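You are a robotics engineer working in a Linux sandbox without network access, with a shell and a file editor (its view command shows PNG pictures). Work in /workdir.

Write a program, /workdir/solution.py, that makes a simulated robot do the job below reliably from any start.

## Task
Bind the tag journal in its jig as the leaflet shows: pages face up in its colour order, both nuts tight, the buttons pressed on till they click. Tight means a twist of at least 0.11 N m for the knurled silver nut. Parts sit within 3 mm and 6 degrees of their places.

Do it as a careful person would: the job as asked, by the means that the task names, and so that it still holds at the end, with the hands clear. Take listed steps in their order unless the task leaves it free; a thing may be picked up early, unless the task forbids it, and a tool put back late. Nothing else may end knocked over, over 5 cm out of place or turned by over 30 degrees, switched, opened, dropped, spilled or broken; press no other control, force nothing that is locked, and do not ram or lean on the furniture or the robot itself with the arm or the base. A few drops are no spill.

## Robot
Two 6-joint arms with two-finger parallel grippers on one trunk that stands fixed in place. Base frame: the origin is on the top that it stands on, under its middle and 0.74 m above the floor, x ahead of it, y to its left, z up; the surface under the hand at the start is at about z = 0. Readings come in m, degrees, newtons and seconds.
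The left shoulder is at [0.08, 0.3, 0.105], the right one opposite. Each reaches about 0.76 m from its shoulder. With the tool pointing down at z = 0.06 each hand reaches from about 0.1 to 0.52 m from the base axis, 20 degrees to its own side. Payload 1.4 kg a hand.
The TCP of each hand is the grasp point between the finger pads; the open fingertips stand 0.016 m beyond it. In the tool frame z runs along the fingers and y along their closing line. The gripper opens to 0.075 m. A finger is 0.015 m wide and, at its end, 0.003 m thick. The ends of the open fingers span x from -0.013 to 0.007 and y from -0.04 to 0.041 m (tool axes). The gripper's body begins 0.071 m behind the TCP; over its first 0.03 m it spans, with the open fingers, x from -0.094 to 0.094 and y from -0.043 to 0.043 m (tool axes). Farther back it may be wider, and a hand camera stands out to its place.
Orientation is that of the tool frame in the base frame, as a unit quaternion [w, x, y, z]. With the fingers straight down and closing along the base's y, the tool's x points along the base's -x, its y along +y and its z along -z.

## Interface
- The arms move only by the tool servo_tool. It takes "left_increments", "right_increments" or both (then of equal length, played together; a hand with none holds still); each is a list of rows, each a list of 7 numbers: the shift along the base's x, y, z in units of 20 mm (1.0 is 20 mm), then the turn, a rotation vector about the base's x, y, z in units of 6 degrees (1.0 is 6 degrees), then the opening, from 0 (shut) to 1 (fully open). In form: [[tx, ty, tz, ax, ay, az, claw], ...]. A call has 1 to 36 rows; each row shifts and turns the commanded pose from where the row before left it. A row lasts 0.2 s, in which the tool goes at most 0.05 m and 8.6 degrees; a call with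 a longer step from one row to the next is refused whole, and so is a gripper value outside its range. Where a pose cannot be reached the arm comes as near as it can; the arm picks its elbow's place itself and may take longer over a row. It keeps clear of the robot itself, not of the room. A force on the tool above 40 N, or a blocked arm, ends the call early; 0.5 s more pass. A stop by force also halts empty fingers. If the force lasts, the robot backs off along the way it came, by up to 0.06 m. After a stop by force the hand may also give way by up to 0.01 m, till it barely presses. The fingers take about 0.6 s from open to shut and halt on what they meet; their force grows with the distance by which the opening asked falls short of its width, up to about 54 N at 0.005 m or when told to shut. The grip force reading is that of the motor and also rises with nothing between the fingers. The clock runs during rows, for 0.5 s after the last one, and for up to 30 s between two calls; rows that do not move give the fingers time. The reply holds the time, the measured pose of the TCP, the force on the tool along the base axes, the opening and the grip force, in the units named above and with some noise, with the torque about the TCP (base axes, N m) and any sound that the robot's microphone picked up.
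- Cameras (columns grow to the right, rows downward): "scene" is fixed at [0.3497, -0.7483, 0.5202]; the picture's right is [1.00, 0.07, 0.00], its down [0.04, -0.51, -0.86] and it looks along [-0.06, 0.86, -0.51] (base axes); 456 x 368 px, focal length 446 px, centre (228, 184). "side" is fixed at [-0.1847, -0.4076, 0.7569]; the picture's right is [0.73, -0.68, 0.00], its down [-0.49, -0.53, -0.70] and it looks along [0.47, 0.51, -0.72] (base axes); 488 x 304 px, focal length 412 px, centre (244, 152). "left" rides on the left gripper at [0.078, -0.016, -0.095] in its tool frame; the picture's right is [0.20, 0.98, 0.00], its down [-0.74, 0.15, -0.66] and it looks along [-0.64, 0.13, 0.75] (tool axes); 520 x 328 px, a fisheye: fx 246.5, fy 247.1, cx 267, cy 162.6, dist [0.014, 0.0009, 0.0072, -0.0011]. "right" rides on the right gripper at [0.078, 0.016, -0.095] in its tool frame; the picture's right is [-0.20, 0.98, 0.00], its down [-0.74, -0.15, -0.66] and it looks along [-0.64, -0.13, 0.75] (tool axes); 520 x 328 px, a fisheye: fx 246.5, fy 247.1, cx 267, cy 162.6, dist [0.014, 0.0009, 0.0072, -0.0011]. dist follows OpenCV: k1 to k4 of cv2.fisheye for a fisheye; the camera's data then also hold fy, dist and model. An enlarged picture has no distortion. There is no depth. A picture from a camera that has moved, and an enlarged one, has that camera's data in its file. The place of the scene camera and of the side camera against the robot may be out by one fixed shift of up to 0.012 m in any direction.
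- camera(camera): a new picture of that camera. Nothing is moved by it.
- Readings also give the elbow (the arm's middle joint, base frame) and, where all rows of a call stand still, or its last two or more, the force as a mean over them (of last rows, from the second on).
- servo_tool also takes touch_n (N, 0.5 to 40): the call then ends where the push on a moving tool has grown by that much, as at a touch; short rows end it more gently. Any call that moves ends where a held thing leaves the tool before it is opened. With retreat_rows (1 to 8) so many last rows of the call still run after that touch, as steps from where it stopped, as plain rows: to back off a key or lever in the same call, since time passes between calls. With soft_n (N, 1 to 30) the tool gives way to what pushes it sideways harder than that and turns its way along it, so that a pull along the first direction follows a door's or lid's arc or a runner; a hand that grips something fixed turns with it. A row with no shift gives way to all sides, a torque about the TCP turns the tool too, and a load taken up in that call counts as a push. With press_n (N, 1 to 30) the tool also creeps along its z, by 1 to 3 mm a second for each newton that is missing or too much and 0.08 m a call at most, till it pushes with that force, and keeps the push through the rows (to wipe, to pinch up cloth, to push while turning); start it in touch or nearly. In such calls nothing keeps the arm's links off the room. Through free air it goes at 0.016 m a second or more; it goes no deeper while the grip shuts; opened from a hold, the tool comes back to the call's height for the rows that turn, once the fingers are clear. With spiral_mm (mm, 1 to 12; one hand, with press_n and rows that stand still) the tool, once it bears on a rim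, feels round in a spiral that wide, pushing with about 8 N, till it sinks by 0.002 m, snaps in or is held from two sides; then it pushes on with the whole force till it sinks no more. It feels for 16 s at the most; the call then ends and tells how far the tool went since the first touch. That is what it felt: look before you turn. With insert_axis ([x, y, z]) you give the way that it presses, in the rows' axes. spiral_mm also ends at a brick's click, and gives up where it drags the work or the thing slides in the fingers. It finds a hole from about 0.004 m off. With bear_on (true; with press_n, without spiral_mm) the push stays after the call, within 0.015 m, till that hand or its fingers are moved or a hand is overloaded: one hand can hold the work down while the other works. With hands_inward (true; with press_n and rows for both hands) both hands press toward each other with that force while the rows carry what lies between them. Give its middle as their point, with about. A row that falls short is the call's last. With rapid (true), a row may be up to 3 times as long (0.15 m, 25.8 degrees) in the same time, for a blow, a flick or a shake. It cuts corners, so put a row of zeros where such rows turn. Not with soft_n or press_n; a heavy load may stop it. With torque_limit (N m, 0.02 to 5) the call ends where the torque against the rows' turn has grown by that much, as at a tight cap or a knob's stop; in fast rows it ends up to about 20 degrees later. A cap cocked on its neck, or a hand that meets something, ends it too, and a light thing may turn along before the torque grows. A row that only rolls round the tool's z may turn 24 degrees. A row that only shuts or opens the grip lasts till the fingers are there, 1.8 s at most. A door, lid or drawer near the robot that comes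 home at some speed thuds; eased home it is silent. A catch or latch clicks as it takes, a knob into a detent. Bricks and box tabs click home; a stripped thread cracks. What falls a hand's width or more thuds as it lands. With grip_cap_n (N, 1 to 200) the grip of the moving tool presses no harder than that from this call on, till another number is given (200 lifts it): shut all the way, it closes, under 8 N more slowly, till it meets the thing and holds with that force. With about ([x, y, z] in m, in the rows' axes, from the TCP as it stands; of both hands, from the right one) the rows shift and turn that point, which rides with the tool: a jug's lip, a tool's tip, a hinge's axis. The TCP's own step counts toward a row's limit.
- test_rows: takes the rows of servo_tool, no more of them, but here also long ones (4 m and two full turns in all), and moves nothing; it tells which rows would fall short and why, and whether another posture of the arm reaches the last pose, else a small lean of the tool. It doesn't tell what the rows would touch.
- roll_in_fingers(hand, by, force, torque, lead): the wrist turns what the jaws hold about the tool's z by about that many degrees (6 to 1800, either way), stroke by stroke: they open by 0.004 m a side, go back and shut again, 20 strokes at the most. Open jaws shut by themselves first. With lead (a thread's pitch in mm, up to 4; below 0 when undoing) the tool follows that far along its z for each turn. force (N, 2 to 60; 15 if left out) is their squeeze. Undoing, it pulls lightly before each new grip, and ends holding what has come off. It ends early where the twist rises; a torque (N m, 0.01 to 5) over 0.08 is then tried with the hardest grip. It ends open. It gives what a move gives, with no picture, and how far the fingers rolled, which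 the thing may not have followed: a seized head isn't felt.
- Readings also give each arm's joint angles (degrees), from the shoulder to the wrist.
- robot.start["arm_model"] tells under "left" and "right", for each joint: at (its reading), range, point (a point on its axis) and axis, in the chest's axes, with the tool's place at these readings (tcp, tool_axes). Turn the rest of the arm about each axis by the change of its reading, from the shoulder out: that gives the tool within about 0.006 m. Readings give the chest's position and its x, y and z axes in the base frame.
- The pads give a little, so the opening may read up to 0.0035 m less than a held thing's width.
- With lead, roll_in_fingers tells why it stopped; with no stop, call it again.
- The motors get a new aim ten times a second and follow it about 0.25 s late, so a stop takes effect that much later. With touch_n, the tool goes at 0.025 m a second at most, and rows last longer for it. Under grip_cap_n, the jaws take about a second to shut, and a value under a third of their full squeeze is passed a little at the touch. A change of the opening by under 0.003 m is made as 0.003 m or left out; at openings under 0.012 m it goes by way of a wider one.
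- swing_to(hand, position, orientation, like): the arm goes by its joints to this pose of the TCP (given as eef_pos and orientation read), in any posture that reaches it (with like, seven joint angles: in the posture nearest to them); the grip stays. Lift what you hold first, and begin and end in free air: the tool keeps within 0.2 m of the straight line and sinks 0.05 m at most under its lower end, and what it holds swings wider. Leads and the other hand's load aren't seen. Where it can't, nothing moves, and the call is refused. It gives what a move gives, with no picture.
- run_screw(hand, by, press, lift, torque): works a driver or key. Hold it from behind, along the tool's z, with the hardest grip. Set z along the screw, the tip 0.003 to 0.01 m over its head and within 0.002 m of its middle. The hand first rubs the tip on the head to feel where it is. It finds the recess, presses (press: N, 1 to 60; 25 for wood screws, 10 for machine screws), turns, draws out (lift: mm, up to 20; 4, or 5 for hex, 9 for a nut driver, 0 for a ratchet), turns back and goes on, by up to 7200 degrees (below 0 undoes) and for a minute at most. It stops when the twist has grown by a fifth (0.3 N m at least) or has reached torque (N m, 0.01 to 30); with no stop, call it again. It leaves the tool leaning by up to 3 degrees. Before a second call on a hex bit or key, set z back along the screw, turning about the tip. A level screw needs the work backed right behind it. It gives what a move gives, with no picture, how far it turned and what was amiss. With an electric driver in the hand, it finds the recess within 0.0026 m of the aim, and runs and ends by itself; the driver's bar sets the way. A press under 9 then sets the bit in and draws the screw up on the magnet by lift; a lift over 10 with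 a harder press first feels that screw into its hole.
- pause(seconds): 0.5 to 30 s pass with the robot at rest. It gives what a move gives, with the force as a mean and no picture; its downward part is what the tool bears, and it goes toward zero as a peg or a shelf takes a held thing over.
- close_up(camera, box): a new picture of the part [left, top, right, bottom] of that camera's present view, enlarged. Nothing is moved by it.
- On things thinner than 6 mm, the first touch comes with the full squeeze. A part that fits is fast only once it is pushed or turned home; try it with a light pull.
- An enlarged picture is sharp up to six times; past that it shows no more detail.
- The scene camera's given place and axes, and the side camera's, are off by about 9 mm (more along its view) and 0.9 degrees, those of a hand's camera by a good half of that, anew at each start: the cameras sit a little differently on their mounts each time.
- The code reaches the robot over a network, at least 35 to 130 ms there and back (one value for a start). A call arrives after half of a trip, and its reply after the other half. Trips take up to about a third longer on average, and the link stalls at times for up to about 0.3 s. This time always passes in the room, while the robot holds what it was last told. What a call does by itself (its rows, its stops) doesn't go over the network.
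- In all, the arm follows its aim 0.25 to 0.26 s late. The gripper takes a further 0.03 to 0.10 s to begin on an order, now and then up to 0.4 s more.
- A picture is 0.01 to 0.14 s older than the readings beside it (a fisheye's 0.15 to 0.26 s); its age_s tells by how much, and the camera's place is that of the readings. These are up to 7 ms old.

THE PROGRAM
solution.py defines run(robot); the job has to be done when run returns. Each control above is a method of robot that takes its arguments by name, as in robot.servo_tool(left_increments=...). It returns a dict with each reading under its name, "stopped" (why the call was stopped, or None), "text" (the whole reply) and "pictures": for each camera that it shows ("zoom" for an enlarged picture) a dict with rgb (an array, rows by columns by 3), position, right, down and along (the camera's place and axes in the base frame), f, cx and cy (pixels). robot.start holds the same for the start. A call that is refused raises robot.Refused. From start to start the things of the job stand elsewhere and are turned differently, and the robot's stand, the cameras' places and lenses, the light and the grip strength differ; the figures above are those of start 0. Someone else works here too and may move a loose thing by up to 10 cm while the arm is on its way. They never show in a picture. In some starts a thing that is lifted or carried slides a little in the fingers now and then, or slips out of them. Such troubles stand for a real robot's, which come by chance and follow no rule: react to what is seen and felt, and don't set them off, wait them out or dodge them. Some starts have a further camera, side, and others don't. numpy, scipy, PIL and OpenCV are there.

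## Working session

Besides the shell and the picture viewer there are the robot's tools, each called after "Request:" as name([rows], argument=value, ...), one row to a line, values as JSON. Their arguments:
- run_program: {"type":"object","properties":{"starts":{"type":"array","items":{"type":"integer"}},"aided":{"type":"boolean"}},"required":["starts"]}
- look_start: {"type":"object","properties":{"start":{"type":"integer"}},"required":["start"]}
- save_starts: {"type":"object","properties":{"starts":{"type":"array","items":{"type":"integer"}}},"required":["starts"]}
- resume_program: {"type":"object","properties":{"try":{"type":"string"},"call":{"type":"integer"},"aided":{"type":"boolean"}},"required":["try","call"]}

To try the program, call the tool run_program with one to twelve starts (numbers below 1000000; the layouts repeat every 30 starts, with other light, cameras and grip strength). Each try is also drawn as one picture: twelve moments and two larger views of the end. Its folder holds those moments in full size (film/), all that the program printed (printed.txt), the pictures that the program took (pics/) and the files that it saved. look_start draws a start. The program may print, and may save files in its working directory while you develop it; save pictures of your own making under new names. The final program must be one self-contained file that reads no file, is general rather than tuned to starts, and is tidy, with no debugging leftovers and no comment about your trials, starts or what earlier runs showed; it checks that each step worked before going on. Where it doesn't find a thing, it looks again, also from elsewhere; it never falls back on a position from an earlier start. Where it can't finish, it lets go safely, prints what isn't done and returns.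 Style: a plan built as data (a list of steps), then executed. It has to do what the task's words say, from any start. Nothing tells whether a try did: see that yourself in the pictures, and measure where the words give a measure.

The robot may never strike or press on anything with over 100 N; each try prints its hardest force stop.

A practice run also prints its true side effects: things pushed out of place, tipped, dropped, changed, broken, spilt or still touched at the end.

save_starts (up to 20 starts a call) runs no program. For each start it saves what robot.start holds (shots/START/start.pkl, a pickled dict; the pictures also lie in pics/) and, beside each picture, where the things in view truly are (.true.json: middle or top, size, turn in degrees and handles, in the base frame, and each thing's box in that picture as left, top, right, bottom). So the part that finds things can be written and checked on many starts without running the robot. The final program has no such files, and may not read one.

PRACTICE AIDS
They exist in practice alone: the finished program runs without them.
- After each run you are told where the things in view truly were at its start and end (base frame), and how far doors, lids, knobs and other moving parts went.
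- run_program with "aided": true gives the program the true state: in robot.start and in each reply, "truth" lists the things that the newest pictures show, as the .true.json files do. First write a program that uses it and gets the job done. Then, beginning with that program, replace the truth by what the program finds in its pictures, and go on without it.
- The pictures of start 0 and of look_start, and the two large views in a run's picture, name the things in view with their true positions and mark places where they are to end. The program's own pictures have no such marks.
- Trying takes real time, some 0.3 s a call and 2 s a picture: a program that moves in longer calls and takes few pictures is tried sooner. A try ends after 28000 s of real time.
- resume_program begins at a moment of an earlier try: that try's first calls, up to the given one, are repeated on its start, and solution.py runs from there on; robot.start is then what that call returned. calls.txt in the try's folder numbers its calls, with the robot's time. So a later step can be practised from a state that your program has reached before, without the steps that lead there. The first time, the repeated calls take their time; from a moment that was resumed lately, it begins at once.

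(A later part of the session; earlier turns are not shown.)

```bash
cd /workdir && cat src/c_vision.py src/d_belief.py src/e_arm.py
```

```text
# ---------------------------------------------------------------- fitting shapes to pictures

def sampled(image, pixels):
    """The image's values at any array of pixel positions."""
    flat = np.clip(pixels, -9, 9999).astype(np.float32).reshape(-1, pixels.shape[-2], 2)
    return cv2.remap(image, flat, None, cv2.INTER_LINEAR).reshape(pixels.shape[:-1] + image.shape[2:])


def toned(rgb):
    """A smoothed picture in which dark edges count about as much as bright ones."""
    return cv2.GaussianBlur(20 * np.sqrt(rgb.astype(np.float32) + 15), (0, 0), 0.8)


def edge_field(image, faint=5.0):
    """For each pixel the edge's strength (0 to 1) as a vector of twice its angle."""
    gx, gy = cv2.Sobel(image, -1, 1, 0, scale=1 / 8), cv2.Sobel(image, -1, 0, 1, scale=1 / 8)
    xx, yy, xy = (gx * gx).sum(2), (gy * gy).sum(2), (gx * gy).sum(2)
    return np.dstack([xx - yy, 2 * xy]) / (xx + yy + faint ** 2)[..., None]


def doubled(normals):
    return np.stack([normals[..., 0] ** 2 - normals[..., 1] ** 2, 2 * normals[..., 0] * normals[..., 1]], -1)


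def spread(shift, angle):
    """A pose's covariance from its standard deviations (one or three each)."""
    return np.diag(np.r_[np.broadcast_to(shift, 3), np.broadcast_to(angle, 3)] ** 2)


def carried(offset):
    """Turns a pose's step into the step of a frame fixed to it at that offset (outer axes)."""
    matrix = np.eye(6)
    matrix[:3, 3:] = np.cross(offset, np.eye(3))
    return matrix


def rotated(rotation):
    return np.kron(np.eye(2), rotation)


Sighting = namedtuple("Sighting", "pose information pull quality share")


class View:
    """A picture with the place of its camera and the solids that may stand in the way."""

    def __init__(self, picture, camera, blockers):
        self.picture, self.camera, self.blockers = picture, camera, blockers
        self.eye = camera[:3, 3]

    def project(self, points):
        return self.picture.project(apply(inverse(self.camera), points))

    def sees(self, points):
        clear = self.picture.shows(self.project(points), 3)
        for shape, T in self.blockers:
            clear &= ~shape.hides(apply(inverse(T), points), apply(inverse(T), self.eye), 0.7 * MM)
        return clear

    def colour(self, points):
        points = points[self.sees(points)]
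        return np.median(sampled(self.picture.rgb, self.project(points)), axis=0) if len(points) > 3 else None

    def _trace(self, samples, T):
        """Pixels and normals of the samples, and how the pixels move with a step of the pose."""
        points = apply(T, samples[:, :3])
        pixels = self.project(points)
        slope = np.stack([self.project(points + axis * 1e-5) - pixels for axis in np.eye(3)], -1) / 1e-5
        along = unit(np.einsum("nij,nj->ni", slope, samples[:, 3:6] @ T[:3, :3].T) + 1e-9)
        motion = np.concatenate([slope, np.cross((points - T[:3, 3])[:, None], slope)], -1)
        return pixels, np.c_[-along[:, 1], along[:, 0]], motion

    def _visible(self, shape, T):
        samples = shape.edges(apply(inverse(T), self.eye))
        clear = self.sees(apply(T, samples[:, :3]))
        return samples[clear], samples[clear, 7].sum() / max(samples[:, 7].sum(), 1)

    def _search(self, samples, T, covariance):
        """The best pose on a grid along the three ways in which the doubt moves the edges most."""
        samples = samples[::1 + len(samples) // 130]
        pixels, normals, motion = self._trace(samples, T)
        root = np.linalg.cholesky(covariance + 1e-14 * np.eye(6))
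        across = np.einsum("ni,nij->nj", normals, motion) @ root
        _, sizes, ways = np.linalg.svd(across / np.sqrt(len(across)), full_matrices=False)
        pitch = max(1.0, sizes[0] / 10, np.prod(sizes[:2]) ** (1 / 2) / 8, np.prod(sizes[:3]) ** (1 / 3) / 3.2)
        counts = (3 * sizes[:3] / pitch).astype(int)
        grid = np.array(list(itertools.product(*[range(-n, n + 1) for n in counts]))) * pitch / sizes[:3]
        grid = grid[np.linalg.norm(grid, axis=1) < 3.3]
        shifts = np.einsum("nij,kj->kni", motion, grid @ ways[:3] @ root.T)
        field = cv2.GaussianBlur(self.picture.field, (0, 0), pitch)
        weights = doubled(normals) * (0.4 + 0.6 * samples[:, 7:])
        scores = (sampled(field, pixels + shifts) * weights).sum((1, 2)) * (1 - 0.015 * (grid ** 2).sum(1))
        return nudged(T, grid[scores.argmax()] @ ways[:3] @ root.T), min(8.0, max(1.5 * pitch, 1.5 * sizes[3], 2.0))

    def _nearest_edges(self, pixels, normals, reach):
        """Offset, strength (0 to 1) and sign of the likeliest edge along each normal."""
        offsets = np.arange(-int(2.5 * reach + 2), int(2.5 * reach + 2) + 0.1, 0.5)
        line = pixels[:, None] + normals[:, None] * offsets[:, None]
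        along = np.c_[normals[:, 1], -normals[:, 0]][:, None]
        lanes = np.array([sampled(self.picture.toned, line + along * k) for k in (-1, 0, 1)])
        change = (lanes[:, :, 2:] - lanes[:, :, :-2]).mean(0)
        size = np.linalg.norm(change, axis=2)
        skew = np.linalg.norm(lanes[2] - lanes[0], axis=2)[:, 2:-2] / 2
        before, here, after, offsets = size[:, :-2], size[:, 1:-1], size[:, 2:], offsets[2:-2]
        faint = np.maximum(4.0, 0.3 * size.max(1, keepdims=True))
        strength = ((here >= before) & (here > after)) * here ** 2 / (here ** 2 + faint ** 2 + 6 * skew ** 2)
        best = np.arange(len(pixels)), (strength * np.exp(-0.5 * (offsets / reach) ** 2)).argmax(1)
        fine = 0.25 * (before - after)[best] / np.minimum((before - 2 * here + after)[best], -1e-6)
        return offsets[best[1]] + np.clip(fine, -0.5, 0.5), strength[best], np.tanh(change[:, 1:-1][best].sum(1) / 30)

    def fit(self, shape, start, covariance):
        """Lays the shape's edges on the picture's, near the start pose. None if too little is in view."""
        samples, share = self._visible(shape, start)
        if samples[:, 7].sum() < 12:
            return None
        T, reach = self._search(samples, start, covariance)
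        prior = np.linalg.inv(covariance + 1e-14 * np.eye(6))
        for stage in (0, 0, 1, 1, 2, 2, 3, 3, 3):
            if stage != 2:
                samples, share = self._visible(shape, T)
            if samples[:, 7].sum() < 12:
                return None
            pixels, normals, motion = self._trace(samples, T)
            scale = np.median(np.linalg.norm(motion[:, :, :3], axis=(1, 2))) * MM / np.sqrt(2)
            close = max(0.9, 0.25 * scale)
            width = close * max(reach / close, 1) ** (1 - stage / 3)
            offsets, strength, sign = self._nearest_edges(pixels, normals, width)
            slopes = np.einsum("ni,nij->nj", normals, motion)
            facing = (np.cross(samples[:, 3:6], EZ) * (apply(inverse(T), self.eye) - samples[:, :3])).sum(1) > 0
            wall = np.abs(slopes[:, :3] @ T[:3, 2] * samples[:, 6]) * facing
            blur = np.hypot(0.7 * width, 0.6 * wall * (wall < 4))
            weights = strength * (0.3 + 0.7 * samples[:, 7]) / (1 + (offsets / blur) ** 2) ** 2 / (1.5 * blur) ** 2
            system = np.c_[slopes, sign, np.ones(len(sign))]
            normal = system.T @ (system * weights[:, None]) + np.diag([0] * 6 + [0.3 ** -2, (0.15 * close) ** -2])
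            biases = np.c_[np.eye(6), -normal[:6, 6:] @ np.linalg.inv(normal[6:, 6:])]
            information, pull = biases @ normal[:, :6], biases @ system.T @ (weights * offsets)
            boost = (width / close) ** 2
            step = np.linalg.solve(boost * information + prior, boost * pull - prior @ between(start, T))
            T = nudged(T, step)
        matched = (np.abs(offsets) < 1.7 * blur) * np.minimum(strength / 0.5, 1)
        return Sighting(T, information, pull - information @ step, np.average(matched, weights=samples[:, 7]), share)

    def from_above(self, height, half=0.32):
        """The edge field of the picture as it falls on a level plane, in 2 mm cells, and their corner."""
        corner = self.eye[:2] + 0.08 * unit(self.camera[:2, 2]) - half
        steps = (np.arange(int(2 * half / MM)) - 0.5) * MM
        points = np.dstack(np.meshgrid(corner[0] + steps, corner[1] + steps, [height]))
        field = edge_field(sampled(self.picture.toned, self.project(points)))
        coarse = points[2::4, 2::4]
        clear = self.sees(coarse.reshape(-1, 3)).reshape(coarse.shape[:2]).astype(np.float32)
        field = cv2.resize(field, None, fx=0.5, fy=0.5, interpolation=cv2.INTER_AREA)
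        return field * cv2.erode(cv2.resize(clear, field.shape[:2]), np.ones((3, 3)))[..., None], corner

    def flat_candidates(self, kind, level):
        """Level poses at which the picture has edges like those of the kind's top, the best first."""
        field, corner = self.from_above(level + kind.height)
        spectrum = fft.fft2(cv2.GaussianBlur(field, (0, 0), 0.9).view(np.complex64)[..., 0])
        samples = kind.shape.samples[kind.shape.samples[:, 7] > 0]
        middle = kind.shape.middle * (1, 1, 0)
        best, yaws = np.zeros(spectrum.shape), np.zeros(spectrum.shape)
        for yaw in np.arange(0, 360 / kind.shape.symmetry, 5 * kind.shape.symmetry) * DEG:
            rotation = turn(EZ * yaw)
            cells = np.round((samples[:, :3] - middle) @ rotation.T / (2 * MM)).astype(int)
            stencil = np.zeros(spectrum.shape, np.complex64)
            np.add.at(stencil, (cells[:, 1], cells[:, 0]), -doubled(samples[:, 3:6] @ rotation.T) @ (1, 1j))
            score = fft.ifft2(spectrum * fft.fft2(stencil).conj()).real / len(samples)
            yaws[score > best], best = yaw, np.maximum(best, score)
        return [flat_pose(*(corner + 2 * MM * np.array([column, row])), level, yaws[row, column]) @ pose(-middle)
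                for row, column in peaks(best, 9, 0.14)[:12]]

    def small_candidates(self, height):
        """Places with edges in all directions within a small patch, the most marked first."""
        field, corner = self.from_above(height)
        strength = np.linalg.norm(field, axis=2)
        mixed = (cv2.GaussianBlur(strength ** 2, (0, 0), 3)
                 - np.linalg.norm(cv2.GaussianBlur(field * strength[..., None], (0, 0), 3), axis=2))
        return [np.r_[corner + 2 * MM * np.array([column, row]), height] for row, column in peaks(mixed, 11, 0.3)]


def peaks(scores, apart, least):
    found = np.argwhere((scores == ndimage.maximum_filter(scores, apart)) & (scores > least))
    return sorted(map(tuple, found), key=lambda cell: -scores[cell])


# ---------------------------------------------------------------- what is known, and how well

class Belief:
    """One Kalman filter over the errors of both arms' geometry and of all things' poses.

    Each owner has a block of the state and a method correct(step). A linear function of the
    state is given as its slopes: a list of (owner, matrix).
    """

    def __init__(self):
        self.covariance = np.zeros((0, 0))
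        self.blocks = {}

    def renew(self, owner, covariance, kept=0.0):
        """Keeps only that share of the owner's error, and adds a fresh one."""
        if owner not in self.blocks:
            self.blocks[owner] = len(self.covariance) + np.arange(len(covariance))
            self.covariance = np.pad(self.covariance, (0, len(covariance)))
        block = self.blocks[owner]
        self.covariance[:, block] *= kept
        self.covariance.T[:, block] *= kept
        self.covariance[np.ix_(block, block)] += covariance

    def recast(self, owner, slopes):
        """The owner's error is from now on this function of the state."""
        change = np.eye(len(self.covariance))
        change[self.blocks[owner]] = self._matrix(slopes)
        self.covariance = change @ self.covariance @ change.T

    def drop(self, owner):
        block = self.blocks.pop(owner)
        self.covariance = np.delete(np.delete(self.covariance, block, 0), block, 1)
        self.blocks = {other: rows - len(block) * (rows > block[0]) for other, rows in self.blocks.items()}

    def _matrix(self, slopes):
        matrix = np.zeros((len(slopes[0][1]), len(self.covariance)))
        for owner, slope in slopes:
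            matrix[:, self.blocks[owner]] += slope
        return matrix

    def doubt(self, slopes):
        matrix = self._matrix(slopes)
        return matrix @ self.covariance @ matrix.T

    def surprise(self, slopes, residual, noise):
        return residual @ np.linalg.solve(self.doubt(slopes) + noise, residual)

    def learn(self, slopes, residual, noise):
        matrix = self._matrix(slopes)
        gain = np.linalg.solve(self.doubt(slopes) + noise, matrix @ self.covariance).T
        rest = np.eye(len(gain)) - gain @ matrix
        self.covariance = rest @ self.covariance @ rest.T + gain @ noise @ gain.T
        for owner, block in self.blocks.items():
            owner.correct(gain[block] @ residual)


def through(matrix, slopes):
    return [(owner, matrix @ slope) for owner, slope in slopes]


class Geometry:
    """Where an arm's tool and camera truly are, given the pose that its motors report."""

    OFFSET, PLAY, SAG, FOOT, MOUNT = (slice(6 * i, 6 * i + 6) for i in range(5))
    PLAY_SIZE = np.array([0.05, 0.07, 0.08, 0.12, 0.12, 0.12]) * DEG

    def __init__(self, chain, belief, read, camera):
        self.chain, self.belief = chain, belief
        self.offset, self.play = np.zeros(6), np.zeros(6)
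        self.sag = np.array([0, 0.04, 0.1, 0.45, 0.3, 0]) * DEG
        self.foot = pose(chain.points[0])
        self.drawn_mount = self.mount = inverse(read) @ camera
        self.read, self.joints = read, chain.joints_for(read)
        lens = rotated(self.mount[:3, :3])
        belief.renew(self, block_diag(
            np.diag(np.array([0.7, 0.7, 1, 1.6, 1.8, 1.8]) * DEG) ** 2,
            np.diag(self.PLAY_SIZE) ** 2,
            np.diag(np.array([0, 0.1, 0.2, 0.4, 0.4, 0]) * DEG) ** 2,
            spread(4 * MM, 0.7 * DEG),
            lens @ spread(np.array([3.5, 3.5, 7]) * MM, 0.4 * DEG) @ lens.T))

    def correct(self, step):
        self.offset += step[self.OFFSET]
        self.play += step[self.PLAY]
        self.sag += step[self.SAG]
        self.foot = nudged(self.foot, step[self.FOOT])
        self.mount = nudged(self.mount, step[self.MOUNT])

    def follow(self, read):
        """Takes a new reading. The farther the joints have gone, the less is known of their play."""
        joints = self.chain.joints_for(read)
        kept = np.ones(30)
        kept[self.PLAY] = np.exp(-np.linalg.norm(joints - self.joints) / (25 * DEG))
        self.play *= kept[self.PLAY]
        self.belief.renew(self, np.diag((1 - kept ** 2) * np.tile(self.PLAY_SIZE, 5) ** 2), kept)
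        self.read, self.joints = read, joints

    def _true(self, joints):
        loads = self.chain.forward(joints)[2]
        T, slopes, _ = self.chain.forward(joints + self.offset + self.play + self.sag * loads)
        T = self.foot @ shifted(T, -self.chain.points[0])
        return T, np.hstack([slopes, slopes, slopes * loads, carried(T[:3, 3] - self.foot[:3, 3]), np.zeros((6, 6))])

    @property
    def tool(self):
        return self._true(self.joints)[0]

    @property
    def camera(self):
        return self.tool @ self.mount

    def slopes(self, place):
        """Of the pose of something that the tool carries at this place."""
        tool, matrix = self._true(self.joints)
        return [(self, carried(place - tool[:3, 3]) @ matrix)]

    def camera_slopes(self, place):
        """Of the pose of something that is fixed to the camera at this place."""
        tool, matrix = self.tool, np.zeros((6, 30))
        matrix[:, self.MOUNT] = carried(place - (tool @ self.mount)[:3, 3]) @ rotated(tool[:3, :3])
        return self.slopes(place) + [(self, matrix)]

    def reading_for(self, goal):
        """The pose that the motors report when the tool truly is at the goal."""
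        read = goal
        for _ in range(3):
            read = nudged(read, between(self._true(self.chain.joints_for(read))[0], goal))
        return read


# ---------------------------------------------------------------- one arm

FULL_OPENING, FINGERTIP = 75 * MM, 16 * MM
TRAVEL_HEIGHT = 108 * MM
ROW_UNITS = np.array([20 * MM] * 3 + [6 * DEG] * 3)
FAST, SLOW, CREEP = 28 * MM, 6 * MM, 1.5 * MM    # way per row


def line(a, b, spacing, turning=7 * DEG):
    """Evenly spaced poses after a, up to b."""
    step = between(a, b)
    count = int(np.ceil(max(np.linalg.norm(step[:3]) / spacing, np.linalg.norm(step[3:]) / turning, 1)))
    return [nudged(a, step * k / count) for k in range(1, count + 1)]


def raised(T, height):
    return shifted(T, EZ * height)


def aloft(T):
    return raised(T, max(0.0, TRAVEL_HEIGHT - T[2, 3]))


class Arm:
    """One arm with its gripper and camera. Goals are true poses of the tool."""

    def __init__(self, robot, side, belief):
        self.robot, self.side, self.sense = robot, side, 1 if side == "left" else -1
        self.chain = Chain(robot.start["arm_model"][side], np.array(robot.start["chest position"]))
        self.lens = Picture(robot.start["pictures"][side])
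        self.reply, self.claw, self.held = robot.start, 1.0, None
        self.aim, self.drift = self._reported(), np.zeros(6)
        self.geometry = Geometry(self.chain, belief, self.aim, self.lens.read)

    def reading(self, name):
        return self.reply[f"{self.side}_{name}"]

    @property
    def tool(self):
        return self.geometry.tool

    def _reported(self):
        return pose(self.reading("eef_pos"), Rotation.from_quat(np.roll(self.reading("orientation"), -1)).as_matrix())

    def picture(self, box=None):
        """A new picture from the hand's camera, or of a box in its view."""
        reply = self.robot.close_up(camera=self.side, box=box) if box else self.robot.camera(camera=self.side)
        picture = Picture(reply["pictures"]["zoom" if box else self.side])
        self.geometry.follow(picture.read @ inverse(self.geometry.drawn_mount))
        self.drift = between(self._reported(), self.geometry.read)
        return picture

    def _servo(self, path, **options):
        """Commands these poses, one a row. Tells whether nothing ended that early."""
        for first in range(0, len(path), 36):
            part = [self.aim] + path[first:first + 36]
            rows = [(between(a, b) / ROW_UNITS).tolist() + [self.claw] for a, b in zip(part, part[1:])]
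            self.reply = self.robot.servo_tool(**{f"{self.side}_increments": rows}, **options)
            self.geometry.follow(nudged(self._reported(), self.drift))
            if self.reply["stopped"] or "out of reach" in self.reply["text"]:
                self.aim = self.geometry.read
                return False
            self.aim = part[-1]
        return True

    def slack(self, goal):
        return self.chain.slack(self.geometry.reading_for(goal))

    def _eased(self, read):
        """The pose, leant as little as is needed to keep the joints off their ends."""
        axis = unit(np.cross(EZ, read[:3, 3] - self.chain.points[0]))
        leant = (nudged(read, np.r_[0, 0, 0, axis * angle * DEG]) for angle in sorted(range(-50, 51, 2), key=abs))
        return next((T for T in leant if self.chain.slack(T) > 2 * DEG), read)

    def glide(self, goal, speed=SLOW, **options):
        """Goes straight to the goal."""
        path = line(self.aim, self.geometry.reading_for(goal), speed)
        return self._servo(path + path[-1:], **options)

    def close_in(self, goal, speed=CREEP, **options):
        """Goes a short way to the goal, making up for what the arm now lags behind its command."""
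        path = line(self.aim, nudged(self.aim, between(self.geometry.read, self.geometry.reading_for(goal))), speed)
        return self._servo(path + path[-1:], **options)

    def travel(self, goal):
        """Goes up, across above everything, and down to the goal or the nearest lean that reaches it."""
        for _ in range(3):
            up, over, end = (self.geometry.reading_for(T) for T in (aloft(self.tool), aloft(goal), goal))
            start, finish = (self.chain.joints_for(self._eased(T)) for T in (up, over))
            across = [self.chain.forward(joints)[0]
                      for joints in np.linspace(start, finish, 2 + int(np.abs(finish - start).max() / (6 * DEG)))]
            across = [raised(T, max(0.0, min(up[2, 3], over[2, 3]) - T[2, 3])) for T in across]
            path = [self.aim]
            for T in line(self.aim, up, FAST / 2) + across + [over] + line(over, end, FAST / 2) + [end] * 2:
                path += line(path[-1], self._eased(T), FAST)
            if self._servo(path[1:]):
                if np.all(np.abs(between(self.aim, self.geometry.read)) < np.repeat([3 * MM, 2 * DEG], 3)):
                    return
                self.aim = self.geometry.read
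        raise Trouble(f"the {self.side} arm did not get where it was to go")

    def open(self, width=FULL_OPENING):
        self.claw = float(min(width / FULL_OPENING, 1.0))
        self._servo([self.aim] * 3)

    def grip(self, force):
        self.claw = 0.0
        self._servo([self.aim] * 5, grip_cap_n=force)
```

```bash
cd /workdir && cat src/f_bench.py src/g_job.py src/dev_hooks.py src/dev_rec.py src/exp6.py
```

```text
# ---------------------------------------------------------------- the things on the bench

class Thing:
    """A part that has been seen. Its pose is kept in the tool's frame while an arm holds it."""

    def __init__(self, name, shape, local, holder=None):
        self.name, self.shape, self.local, self.holder = name, shape, local, holder
        self.levelled = self.fitted = False

    def correct(self, step):
        self.local = nudged(self.local, step)

    @property
    def kind(self):
        return PARTS[self.name].kind

    @property
    def loose(self):
        return not (self.holder or self.fitted)

    @property
    def pose(self):
        return self.holder.tool @ self.local if self.holder else self.local

    @property
    def middle(self):
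        return apply(self.pose, self.shape.middle)

    @property
    def corners(self):
        return apply(self.pose, self.shape.corners)

    def slopes(self):
        if not self.holder:
            return [(self, np.eye(6))]
        return self.holder.geometry.slopes(self.pose[:3, 3]) + [(self, rotated(self.holder.tool[:3, :3]))]

    def gap(self, points):
        """How far the points are from the thing's outline, seen from above it."""
        flat, corners = apply(inverse(self.pose), points)[..., :2], self.shape.corners[:, :2]
        return np.linalg.norm(flat - flat.clip(corners.min(0), corners.max(0)), axis=-1)


# Places from which an arm looks round: x, y to its own side, heading of the camera's side, lean.
FIRST_LOOKS = [(0.30, 0.24, 90, 0), (0.30, 0.11, 90, 0), (0.27, -0.01, 90, 10), (0.17, 0.13, 170, 0),
               (0.30, 0.37, 90, 0)]
FURTHER_LOOKS = [(0.30, 0.40, 180, 0), (0.28, 0.43, 270, 0), (0.26, 0.55, 270, 0), (0.40, 0.45, 180, 0),
                 (0.42, 0.28, 150, 0), (0.40, 0.10, 120, 0), (0.24, 0.22, 180, 0), (0.20, 0.02, 150, 0),
                 (0.10, 0.10, 120, 0), (0.16, 0.50, 240, 0), (0.36, 0.58, 210, 0)]


class Bench:
    """Finds the parts and keeps track of them."""

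    def __init__(self, robot):
        self.belief = Belief()
        self.arms = [Arm(robot, side, self.belief) for side in ("left", "right")]
        self.things, self.dead_ends, self.fingers = [], [], {}
        for arm in self.arms:
            self.fingers[arm] = Thing("fingers", fingers_shape(FULL_OPENING), np.eye(4), arm)
            self.belief.renew(self.fingers[arm], spread(0.2 * MM, 0.3 * DEG))

    @property
    def jig(self):
        return next(thing for thing in self.things if thing.name == "jig")

    def missing(self):
        return [name for name, part in PARTS.items() if sum(t.name == name for t in self.things) < part.count]

    def make_way_for(self, arm):
        other = self.arms[arm is self.arms[0]]
        if other.tool[1, 3] * other.sense < 0.42:
            other.travel(pose((0.27, 0.46 * other.sense, 0.125), hand_down(120 * DEG * other.sense)))

    # -------- measuring

    def view(self, arm, picture, subject=None):
        blockers = [(t.shape, t.pose) for t in self.things if t is not subject and (t is arm.held or t.name == "jig")]
        return View(picture, arm.geometry.camera, [(fingers_shape(arm.reading("opening")), arm.tool)] + blockers)

    def zoom(self, arm, points, margin=8):
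        """An enlarged picture of the part of the camera's view in which the points lie."""
        pixels = arm.lens.project(apply(inverse(arm.geometry.camera), points)).clip(20, arm.lens.size - 20)
        middle, half = (pixels.min(0) + pixels.max(0)) / 2, np.maximum(np.ptp(pixels, axis=0) / 2 + margin, 36)
        return arm.picture(np.clip([middle - half, middle + half], 0, arm.lens.size).astype(int).ravel().tolist())

    def observe(self, arm, picture, thing, least=0.7, share=0.35):
        """Learns from the thing's edges in the picture. Tells if it is in its place; None: out of view."""
        place = thing.pose[:3, 3]
        slopes = thing.slopes() + through(-np.eye(6), arm.geometry.camera_slopes(place))
        sight = place - arm.geometry.camera[:3, 3]
        pixel = np.linalg.norm(sight) / picture.focal[0]
        floor = spread(0.06 * MM + 0.25 * pixel, 0.1 * DEG)
        floor[:3, :3] += np.outer(sight, sight) * (0.001 + 0.25 * pixel / np.ptp(thing.shape.corners[:, 1])) ** 2
        sighting = self.view(arm, picture, thing).fit(thing.shape, thing.pose, 2 * (self.belief.doubt(slopes) + floor))
        if sighting is None or sighting.share < share:
            return None
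        sizes, ways = np.linalg.eigh(sighting.information)
        root = (ways * np.sqrt(sizes.clip(1e-3))).T
        residual = root @ between(thing.pose, sighting.pose) + np.linalg.solve(root.T, sighting.pull)
        evidence = through(root, slopes), residual, np.eye(6) + root @ floor @ root.T
        if sighting.quality < least or self.belief.surprise(*evidence) > 50:
            return False
        self.belief.learn(*evidence)
        if thing.loose and not thing.levelled:
            self._level(thing)
        return True

    def _level(self, thing):
        """Takes the thing to lie flat on one of the bench's levels, once only one of them suits it."""
        slopes, noise = [(thing, np.eye(6)[2:5])], spread(0.4 * MM, 0.15 * DEG)[2:5, 2:5]
        levels = [JIG_TOP] if thing.name == "jig" else [TABLE_TOP, BOARD_TOP, STAND_TOP]
        residuals = [np.r_[level - thing.pose[2, 3], np.cross(thing.pose[:3, 2], EZ)[:2]] for level in levels]
        surprises = np.array([self.belief.surprise(slopes, residual, noise) for residual in residuals])
        if surprises.min() < 12 and np.sum(surprises < surprises.min() + 12) == 1:
            self.belief.learn(slopes, residuals[surprises.argmin()], noise)
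            thing.levelled = True

    def unsettle(self, thing, shift, angle):
        """Allows for the thing having moved by about that much."""
        self.belief.renew(thing, spread(shift, angle), kept=1.0)
        thing.levelled = False

    def look(self, arm):
        """A wide picture, from which all that lies near is measured again."""
        picture = arm.picture()
        if arm.claw == 1:
            self.observe(arm, picture, self.fingers[arm], least=0.8)
        for thing in self.things:
            if thing.loose and thing.shape.symmetry and np.linalg.norm(thing.middle - picture.read[:3, 3]) < 0.33:
                self.observe(arm, picture, thing, least=0.8, share=0.6)
        return picture

    def check(self, arm, thing):
        """Looks closely at a thing and tells whether it is there; follows it if it has moved a little."""
        picture = self.zoom(arm, thing.corners, margin=14)
        for shift, angle in ((0.1, 0.2), (1.5, 4), (4, 10)):
            self.belief.renew(thing, spread(shift * MM, angle * DEG), kept=1.0)
            if self.observe(arm, picture, thing, least=0.62, share=0.15):
                return True
            thing.levelled = False
        return False

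    def hand_over(self, thing, holder):
        """From now on the thing goes with that arm's tool, or, with None, stays where it is."""
        T, slopes = thing.pose, thing.slopes()
        if thing.holder:
            thing.holder.held = None
        if holder:
            holder.held = thing
            slopes = through(rotated(holder.tool[:3, :3].T),
                             slopes + through(-np.eye(6), holder.geometry.slopes(T[:3, 3])))
        thing.holder, thing.local, thing.levelled = holder, inverse(holder.tool) @ T if holder else T, False
        self.belief.recast(thing, slopes)

    def forget(self, thing):
        self.hand_over(thing, None)
        self.things.remove(thing)
        self.belief.drop(thing)

    # -------- searching

    def _taken(self, place, margin):
        return any(thing.gap(place) < margin for thing in self.things if not thing.holder)

    def _identify(self, arm, guesses, covariance):
        """Enlarges a spot, and notes the missing part that one of the guessed (kind, pose) turns out to be."""
        picture = self.zoom(arm, np.vstack([apply(T, kind.shape.corners) for kind, T in guesses]))
        view, found = self.view(arm, picture), []
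        for kind, T in guesses:
            sighting = view.fit(kind.shape, T, covariance)
            if sighting and sighting.share > 0.55 and sighting.quality > 0.76:
                colour = view.colour(apply(sighting.pose, kind.face))
                found += [(sighting.quality, name, sighting.pose) for name in self.missing()
                          if PARTS[name].kind is kind and colour is not None and looks_like(name, colour)]
        if not found:
            return False
        _, name, T = max(found, key=lambda entry: entry[0])
        thing = Thing(name, PARTS[name].kind.shape, T)
        self.things.append(thing)
        self.belief.renew(thing, covariance / 4)
        self.belief.recast(thing, thing.slopes() + arm.geometry.camera_slopes(T[:3, 3]))
        self.observe(arm, picture, thing)
        return True

    def _seek_flat(self, arm, picture, kinds):
        covariance = spread(np.array([3, 3, 7]) * MM, np.array([2, 2, 3]) * DEG)
        view, hints = self.view(arm, picture), []
        for T in view.flat_candidates(kinds[0], JIG_TOP):
            middle = apply(T, kinds[0].shape.middle)
            if np.linalg.norm(middle - view.eye) < 0.35 and not self._taken(middle, 5 * MM):
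                hints += [view.fit(kind.shape, T, covariance) for kind in kinds]
        hints = sorted((h for h in hints if h and h.share > 0.6 and h.quality > 0.7), key=lambda h: -h.quality)
        for hint in hints[:8]:
            T = arm.geometry.camera @ inverse(view.camera) @ hint.pose
            if not self._taken(apply(T, kinds[0].shape.middle), 5 * MM):
                self._identify(arm, [(kind, T) for kind in kinds], covariance)

    def _seek_small(self, arm, picture, kinds):
        view = self.view(arm, picture)
        spots = [spot for spot in view.small_candidates(BOARD_TOP + 3 * MM)
                 if np.linalg.norm(spot - view.eye) < 0.3 and not self._taken(spot, 4 * MM)
                 and sum(np.linalg.norm(spot - tried) < 12 * MM for tried in self.dead_ends) < 3]
        for spot in spots[:5]:
            covariance = spread(3 * MM, np.array([6, 6, 3]) * DEG)
            covariance[:3, :3] += np.outer(spot - view.eye, spot - view.eye) * 0.03 ** 2
            guesses = [(kind, flat_pose(*(spot - kind.shape.middle), yaw * DEG))
                       for kind in kinds for yaw in ((0,) if kind is NUT else (0, 10, 20))]
            if not self._taken(spot, 4 * MM) and not self._identify(arm, guesses, covariance):
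                self.dead_ends.append(spot)

    def seek(self, arm):
        """Looks for all that is missing from where the arm is."""
        picture = self.look(arm)
        for method, family in ((self._seek_flat, [JIG]), (self._seek_flat, [PAGE]), (self._seek_flat, [COVER]),
                               (self._seek_flat, [SPACER, BAR]), (self._seek_small, [NUT, SMALL_BUTTON, LARGE_BUTTON])):
            kinds = [kind for kind in family if any(PARTS[name].kind is kind for name in self.missing())]
            if kinds:
                method(arm, picture, kinds)

    def seek_from(self, arm, x, y, heading, lean):
        self.make_way_for(arm)
        arm.travel(pose((x, y * arm.sense, 0.12), hand_down(heading * DEG * arm.sense, lean * DEG)))
        self.seek(arm)

    def survey(self):
        for arm in self.arms:
            for place in FIRST_LOOKS:
                self.seek_from(arm, *place)
        for arm, place in itertools.product(self.arms[::-1], FURTHER_LOOKS):
            if self.missing():
                self.seek_from(arm, *place)

    def find(self, name, wide=False):
        """A loose part of that name, searched for if none is known."""
        places = itertools.product(self.arms, FIRST_LOOKS + FURTHER_LOOKS)
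        while True:
            known = [thing for thing in self.things if thing.name == name and thing.loose]
            if known:
                return max(known, key=lambda thing: (inverse(self.jig.pose) @ thing.pose)[0, 3])
            arm, place = next(places, (None, None))
            if arm is None:
                raise Trouble(f"the {name} is nowhere to be seen")
            self.seek_from(arm, *place)


# ---------------------------------------------------------------- the job

def tip_depth(rotation):
    """How far the lowest corner of the fingertips lies below the TCP."""
    return -min((rotation @ (x * MM, 0, FINGERTIP))[2] for x in (-4.8, 7))


class Binder:
    """Carries out the steps of the plan."""

    def __init__(self, robot):
        self.bench = Bench(robot)
        self.stack = 0.0

    def survey(self):
        self.bench.survey()

    def _plate_grasp(self, thing):
        """The arm, the tool's pose on the plate and the plate's seat in the jig that are easiest to reach."""
        below = 2 * MM if thing.pose[2, 3] > STAND_TOP - 3 * MM else -0.3 * MM
        options = []
        for arm, heading, lean, offset, half_turns in itertools.product(
                self.bench.arms, (0, 180), range(-15, 36, 5), (0, 12, 25) if thing.shape.symmetry == 1 else (0,),
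                range(thing.shape.symmetry)):
            options.append((abs(lean) + offset + 15 * half_turns + heading / 60, arm, heading, lean, offset, half_turns))
        for _, arm, heading, lean, offset, half_turns in sorted(options, key=lambda option: option[0]):
            rotation = hand_down(heading * DEG, lean * DEG)
            pad = rotation @ (MM, 0, FINGERTIP - 3 * MM)
            grasp = pose((-offset * MM - pad[0], 0, tip_depth(rotation) - below - abs(lean) * 0.05 * MM * (below > 0)), rotation)
            seat = flat_pose(0, 0, self.stack, np.pi * half_turns)
            over = raised(self.bench.jig.pose @ seat, POST_HEIGHT * MM - self.stack + 10 * MM)
            places = [thing.pose, raised(thing.pose, 30 * MM), self.bench.jig.pose @ seat, over]
            if all(arm.chain.slack(T @ grasp) > 0 for T in places) and all(arm.slack(T @ grasp) > 4 * DEG for T in places):
                return arm, grasp, seat
        raise Trouble(f"no arm can bring the {thing.name} to the jig")

    def _take(self, arm, thing, grasp, force):
        bench = self.bench
        bench.make_way_for(arm)
        arm.open(thing.kind.width + 18 * MM)
        arm.travel(raised(thing.pose @ grasp, 55 * MM))
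        bench.look(arm)
        if not bench.check(arm, thing):
            return False
        arm.glide(raised(thing.pose @ grasp, 14 * MM))
        if not bench.check(arm, thing):
            return False
        arm.close_in(thing.pose @ grasp)
        if not bench.check(arm, thing):
            return False
        arm.close_in(thing.pose @ grasp)
        say('before grip', mmdeg(between(thing.pose @ grasp, arm.tool)))
        arm.grip(force)
        bench.hand_over(thing, arm)
        bench.unsettle(thing, 1 * MM, 2 * DEG)
        arm.glide(raised(arm.tool, 28 * MM))
        return bench.check(arm, thing)

    def _sight_posts(self, arm):
        jig = self.bench.jig
        self.bench.belief.renew(arm.held, spread(0.2 * MM, 0.3 * DEG), kept=1.0)
        points = apply(jig.pose, np.array([(x, y, z) for x in (-20, 23) for y in (-42, 42) for z in (0, POST_HEIGHT)]) * MM)
        picture = self.bench.zoom(arm, np.vstack([points, apply(arm.held.pose, SPACER.shape.corners)]))
        return self.bench.observe(arm, picture, arm.held, share=0.1), self.bench.observe(arm, picture, jig, share=0.05)

    def thread_plate(self, name):
        bench, jig = self.bench, self.bench.jig
        thing = bench.find(name)
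        arm, grasp, seat = self._plate_grasp(thing)
        say('PLATE', name, arm.side, grasp[:3, 3] / MM, grasp[:3, 2] * 57)
        if not self._take(arm, thing, grasp, 25):
            raise Trouble("take")

        def goal(height, back=0.0):
            return jig.pose @ pose((-back, 0, height - self.stack)) @ seat @ inverse(thing.local)

        def rel(tag):
            say('REL', tag, mmdeg(between(pose((0, 0, -self.stack)) @ seat, inverse(jig.pose) @ thing.pose)))

        tips = POST_HEIGHT * MM
        arm.travel(goal(tips + 12 * MM, 30 * MM))
        self._sight_posts(arm); rel('back')
        arm.glide(goal(tips + 10 * MM)); rel('pre')
        self._sight_posts(arm); rel('over')
        for height in (6, 3, -5):
            arm.close_in(goal(tips + height * MM), CREEP / 2); rel('pre')
            self._sight_posts(arm); rel(height)
        arm.close_in(goal(self.stack + 3.5 * MM + max(0, tip_depth(grasp[:3, :3]) - grasp[2, 3] - 2 * MM)), 3 * MM); rel('low')
        self._sight_posts(arm); rel('low')
        arm.open(66 * MM)
        bench.hand_over(thing, None)
        thing.local, thing.fitted = jig.pose @ seat, True
        bench.unsettle(thing, 1 * MM, 1 * DEG)
        arm.glide(raised(arm.tool, 25 * MM))
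        say('CHECK', bench.check(arm, thing)); rel('end')
        self.stack += thing.kind.height
        jig.shape = jig_shape(self.stack / MM)


PAGE_ORDER = ["black", "pink", "cream", "teal", "yellow", "purple"]
PLAN = ([(Binder.survey,)]
        + [(Binder.thread_plate, name) for colour in PAGE_ORDER for name in (f"{colour} page", "spacer")]
        + [(Binder.thread_plate, "red cover"), (Binder.thread_plate, "brass bar")])

# dev only: tracing by wrapping
import traceback, builtins
np.set_printoptions(suppress=True, linewidth=200, precision=1, floatmode='fixed')
DEV = dict(rec=None, fits=[], lines=[], last=None, sur=0)
def say(*a):
    DEV['lines'].append(f"[{len(DEV['rec'].log)-1}] " + ' '.join(map(str, a)))
def print(*a):
    builtins.print(*a); say('PRINT', *a)
def mmdeg(s): return np.asarray(s) / np.repeat([MM, DEG], 3)
def wrap(cls, name, after=None, before=None):
    if not hasattr(cls, name): return
    f = getattr(cls, name)
    def g(self, *a, **k):
        pre = before(self, *a, **k) if before else None
        try: r = f(self, *a, **k)
        except Trouble as e:
            say('TROUBLE in', name, e); raise
        if after: after(self, r, pre, *a, **k)
        return r
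    setattr(cls, name, g)
def _fit(v, s, pre, shape, start, cov):
    DEV['last'] = s
    if s is not None and (v.picture.dist is None or s.quality > .7):
        sm, _ = v._visible(shape, s.pose)
        DEV['rec'].note(px=v.project(apply(s.pose, sm[:, :3])).astype(np.float16), sure=sm[:, 7] > 0, q=s.quality)
wrap(View, 'fit', _fit)
def _sur(b, r, pre, slopes, res, noise):
    if len(res) == 6: DEV['sur'] = r
wrap(Belief, 'surprise', _sur)
def _obs(b, r, pre, arm, picture, thing, **k):
    s = DEV['last']
    if r is not None or picture.dist is None:
        say('   obs' if picture.dist is None else '     wide', arm.side[0], thing.name, r, *((f'q{s.quality:.2f} sh{s.share:.2f} chi{DEV["sur"]:.0f}', mmdeg(between(pre, s.pose)), 'at', thing.local[:3, 3] / MM, 'L' * thing.levelled) if s else ()))
wrap(Bench, 'observe', _obs, lambda b, arm, picture, thing, **k: thing.pose)
def _id(b, r, pre, arm, guesses, cov, *a, **k):
    say('  identify', b.things[-1].name if r else None, guesses[0][1][:3, 3] / MM, [round(float(n['q']), 2) for n in DEV['rec'].log[-1][2].get('notes', [])][:4])
wrap(Bench, '_identify', _id)
def _servo(a, r, pre, path, **k):
    extra = [l for l in a.reply['text'].split('\n') if not l.startswith(('left_', 'right_', 'chest', 'time_s', 'left joints allow', 'right joints allow', 'truth'))]
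    say('   servo', a.side[0], len(path), k or '', 'tool', a.tool[:3, 3] / MM, 'lag', between(a.aim, a.geometry.read)[:3] / MM, 'F', np.array(a.reply.get(a.side + '_mean force', a.reading('force'))), 'Mz', a.reading('moment')[2], 'op', round(a.reading('opening') / MM, 1), a.reading('finger_force'), *extra)
wrap(Arm, '_servo', _servo)
def dev_run(robot, body):
    rec = DEV['rec'] = Recorder(robot, jpeg=True); t0 = time.process_time()
    try: body(rec)
    except Exception: print(traceback.format_exc()[-700:])
    finally:
        say('cpu', round(time.process_time() - t0)); rec.dump(); open('trace.txt', 'w').write('\n'.join(DEV['lines']) + '\n')

import pickle, time
class Recorder:
    def __init__(self, robot, jpeg=False):
        self._r = robot; self.start = robot.start; self.Refused = robot.Refused
        self.jpeg = jpeg
        self.log = [('start', {}, self._pack(robot.start))]
    def _pack(self, r):
        out = {k: v for k, v in r.items() if k != 'pictures'}
        out['pictures'] = {}
        for k, p in r.get('pictures', {}).items():
            q = {a: b for a, b in p.items() if a != 'rgb'}
            im = np.ascontiguousarray(np.asarray(p['rgb'])[..., ::-1])
            q['png'] = (cv2.imencode('.jpg', im, [cv2.IMWRITE_JPEG_QUALITY, 96, cv2.IMWRITE_JPEG_SAMPLING_FACTOR, cv2.IMWRITE_JPEG_SAMPLING_FACTOR_444]) if self.jpeg else cv2.imencode('.png', im))[1].tobytes()
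            out['pictures'][k] = q
        return out
    def __getattr__(self, name):
        f = getattr(self._r, name)
        def call(**kw):
            try:
                r = f(**kw)
            except self.Refused as e:
                self.log.append((name, kw, {'refused': str(e), 'pictures': {}}))
                raise
            self.log.append((name, kw, self._pack(r)))
            return r
        return call
    def note(self, **kw):
        self.log[-1][2].setdefault('notes', []).append(kw)
    def dump(self):
        pickle.dump(self.log, open('log.pkl', 'wb'))

def body(robot):
    b = Binder(robot)
    for step, *a in PLAN[:7]: step(b, *a)
def run(robot): dev_run(robot, body)
```

```bash
cd /workdir && ls runs/011_start0 && grep -n -E "PLATE|REL|CHECK|before grip|identify [a-z]|cpu" runs/011_start0/trace.txt | cut -c1-150 | head -120
```

```text
calls.txt
film
film.png
log.pkl
pics
printed.txt
solution.py
trace.txt
4:[4]   identify purple page [417.1 358.1  11.9] [0.91, 0.91]
6:[5]   identify yellow page [330.2 204.0  16.6] [0.93, 0.93]
16:[14]   identify jig [341.8  37.5  12.7] [0.96, 0.96]
18:[15]   identify cream page [432.1 203.5  16.2] [0.92, 0.92]
20:[16]   identify spacer [231.8 128.1  15.8] [1.0, 1.0, 1.0]
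28:[23]   identify pink page [ 338.2 -139.8   14.8] [0.93, 0.92]
30:[24]   identify spacer [231.6  14.8  16.0] [1.0, 1.0, 1.0]
32:[25]   identify spacer [232.2 -41.8  15.1] [1.0, 1.0, 1.0]
35:[27]   identify brass bar [ 232.8 -181.7   14.0] [0.6, 0.98, 0.99]
37:[28]   identify nut [115.0   5.1   6.5] [0.91, 0.23, 0.16, 0.2]
44:[32]   identify black page [241.7 356.0  13.8] [0.95, 0.97]
46:[33]   identify spacer [235.8 -99.9  13.6] [0.96, 0.96]
48:[34]   identify spacer [234.6  70.6  14.1] [1.0, 1.0]
53:[38]   identify teal page [334.5 351.3  16.0] [0.93, 0.92]
65:[46]   identify red cover [ 436.9 -135.0   13.4] [0.98, 0.98]
81:[54]   identify cream button [ 334.5 -294.4    6.5] [0.35, 0.25, 0.25, 0.27]
91:[65]   identify teal button [ 504.6 -255.7    6.5] [0.56, 0.3, 0.99, 0.99]
117:[74]   identify spacer [233.4 185.3  13.7] [0.96, 0.95]
123:[77]   identify nut [  61.3 -100.6    6.5] [0.97, 0.95]
124:[77] PLATE black page left [-1.0  0.0 14.0] [  0.0   0.0 -57.0]
138:[87] before grip [ 0.6 -1.2 -1.1  0.2  0.1 -0.4]
145:[92] REL back [-31.6  -0.1  62.6  -0.2  -0.2  -0.2]
147:[93] REL pre [-0.7 -0.1 59.4  0.2 -0.4  0.2]
150:[94] REL over [-1.3  0.4 58.7  0.3 -0.5  0.2]
152:[95] REL pre [ 0.4  0.2 56.5 -0.1  0.1  0.1]
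155:[96] REL 6 [ 0.7  0.1 56.6 -0.2 -0.0  0.1]
157:[97] REL pre [ 0.5  0.4 53.4 -0.2  0.1  0.1]
160:[98] REL 3 [ 0.6 -0.1 53.1 -0.3 -0.0  0.0]
162:[99] REL pre [-0.2 -1.1 47.5 -0.1 -0.0  0.0]
165:[100] REL -5 [-0.7 -0.9 48.1 -0.1  0.0  0.0]
167:[101] REL low [ 2.1  0.5  4.0 -0.3 -0.5  0.1]
170:[102] REL low [ 2.6  0.1  4.5 -0.4 -0.5  0.0]
174:[105] CHECK True
175:[105] REL end [ 1.2  0.5  0.6  0.1  0.4 -0.0]
176:[105] PLATE spacer left [-1.0  0.0 14.0] [  0.0   0.0 -57.0]
191:[114] before grip [-0.3  0.1 -0.5  0.0 -0.1 -0.2]
198:[119] REL back [-29.0  -0.5  64.3  -0.2  -0.0   0.0]
200:[120] REL pre [ 0.6  0.8 59.5  0.2 -0.3  0.4]
203:[121] REL over [-0.3  1.7 58.9  0.3 -0.2  0.3]
205:[122] REL pre [-0.2 -0.5 57.2  0.1  0.0  0.1]
208:[123] REL 6 [ 0.0 -0.6 57.3  0.4  0.0 -0.1]
210:[124] REL pre [-0.3  0.3 52.7  0.3 -0.0 -0.2]
213:[125] REL 3 [-0.2 -0.2 52.8  0.3 -0.1 -0.4]
215:[126] REL pre [ 0.3 -0.5 45.9 -0.1  0.0 -0.4]
218:[127] REL -5 [ 0.8 -0.7 45.6 -0.1  0.0 -0.3]
220:[128] REL low [ 1.9 -0.6  7.3 -0.7 -0.2  0.2]
223:[129] REL low [ 1.5 -0.0  7.9 -0.6 -0.3  0.1]
227:[132] CHECK True
228:[132] REL end [-0.8  0.9  3.5 -0.2  0.6  0.2]
229:[132] PLATE pink page right [-0.1  0.0 14.3] [  5.0  -0.0 -56.8]
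243:[142] before grip [-1.1 -0.1 -1.3  0.0  0.2 -0.1]
250:[147] REL back [-29.4   2.3  62.3   0.3   0.1   0.3]
252:[148] REL pre [ 0.3  0.6 60.8 -0.1 -0.4  0.2]
255:[149] REL over [ 0.3 -0.4 60.6 -0.3 -0.3  0.2]
257:[150] REL pre [-0.8  0.5 55.4  0.2  0.2  0.0]
260:[151] REL 6 [-1.0  0.6 55.6  0.2  0.2 -0.1]
262:[152] REL pre [ 0.0 -0.2 53.7  0.1  0.1 -0.1]
265:[153] REL 3 [ 0.0 -0.0 53.5  0.2  0.2 -0.1]
267:[154] REL pre [-0.2  0.3 42.8  0.2  0.2 -0.1]
270:[155] REL -5 [-0.6  0.2 42.9  0.3  0.2 -0.1]
272:[156] REL low [ 0.5  0.2 10.3 -0.1 -0.1 -0.1]
275:[157] REL low [ 0.4  0.1 10.3  0.0 -0.2 -0.1]
279:[160] CHECK True
280:[160] REL end [ 0.0 -0.3  6.0  0.3 -0.0 -0.1]
281:[160] PLATE spacer left [-1.0  0.0 14.0] [  0.0   0.0 -57.0]
297:[171] before grip [ 1.1  0.7 -0.7  0.1 -0.2  0.2]
304:[176] REL back [-28.9  -0.1  62.4  -0.2  -0.4   0.1]
306:[177] REL pre [ 1.6  0.4 59.2  0.1 -0.7  0.3]
309:[178] REL over [ 1.7  0.5 58.7  0.4 -0.7  0.1]
311:[179] REL pre [ 0.8 -0.9 56.3 -0.1 -0.1 -0.2]
314:[180] REL 6 [ 1.0 -0.9 56.5 -0.0 -0.0 -0.2]
316:[181] REL pre [ 0.0 -0.8 52.4 -0.2  0.3 -0.2]
319:[182] REL 3 [-0.0 -1.3 52.4 -0.2  0.2 -0.1]
321:[183] REL pre [-0.1  0.2 45.0 -0.0  0.2 -0.3]
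324:[184] REL -5 [ 0.6 -0.2 44.5 -0.2  0.1 -0.3]
326:[185] REL low [ 0.7 -0.6 14.4 -0.5 -0.3  0.1]
329:[186] REL low [ 0.2  0.1 14.8 -0.3 -0.2 -0.1]
333:[189] CHECK True
334:[189] REL end [-0.5 -0.1  9.6  0.0 -0.1  0.1]
335:[189] PLATE cream page left [-1.0  0.0 14.0] [  0.0   0.0 -57.0]
347:[198] before grip [ 0.8 -0.9 -0.6 -0.2  0.0 -0.3]
354:[203] REL back [-29.4  -0.6  64.0  -0.0  -0.1  -0.3]
356:[204] REL pre [ 0.9 -1.6 59.1  0.3 -0.4  0.0]
359:[205] REL over [ 0.9 -1.3 58.5  0.2 -0.4  0.0]
361:[206] REL pre [ 0.7 -0.7 56.2 -0.3  0.1 -0.2]
364:[207] REL 6 [ 1.0 -0.9 56.3 -0.2 -0.0 -0.0]
366:[208] REL pre [ 0.5 -0.3 53.4 -0.2 -0.0 -0.0]
369:[209] REL 3 [ 0.8 -0.7 53.3 -0.2 -0.0 -0.1]
371:[210] REL pre [-0.1  0.2 45.7 -0.1 -0.1  0.1]
374:[211] REL -5 [ 0.3 -0.1 45.7 -0.2 -0.2  0.1]
376:[212] REL low [ 1.0  0.3 18.1 -0.2 -0.1  0.4]
379:[213] REL low [ 0.2  0.5 18.5 -0.2 -0.0  0.3]
383:[216] CHECK True
384:[216] REL end [ 0.8  0.6 11.9  0.1  0.1  0.1]
385:[216] PLATE spacer left [-1.0  0.0 14.0] [  0.0   0.0 -57.0]
400:[225] before grip [-0.1  0.4 -0.5  0.1 -0.2 -0.1]
407:[230] REL back [-27.9  -0.1  59.6   0.3  -0.4   0.2]
409:[231] REL pre [ 1.5 -1.6 58.4  0.1 -0.4  0.3]
412:[232] REL over [ 1.2 -1.2 58.0  0.3 -0.4  0.3]
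414:[233] REL pre [ 0.1 -0.9 57.1  0.1 -0.2 -0.0]
417:[234] REL 6 [ 0.4 -1.5 57.3  0.0 -0.2  0.0]
419:[235] REL pre [-0.2  0.2 53.9  0.1 -0.1 -0.1]
422:[236] REL 3 [-0.2  0.2 53.4 -0.0 -0.1 -0.2]
424:[237] REL pre [ 0.2  0.4 44.7 -0.5  0.1 -0.2]
427:[238] REL -5 [ 0.4  0.1 44.9 -0.4  0.0 -0.0]
429:[239] REL low [ 0.9 -0.5 20.1 -0.4 -0.1  0.1]
432:[240] REL low [ 0.3 -0.4 20.7 -0.4 -0.1 -0.1]
436:[243] CHECK True
437:[243] REL end [ 0.8  0.1 14.9  0.2 -0.0 -0.0]
438:[243] cpu 36
```

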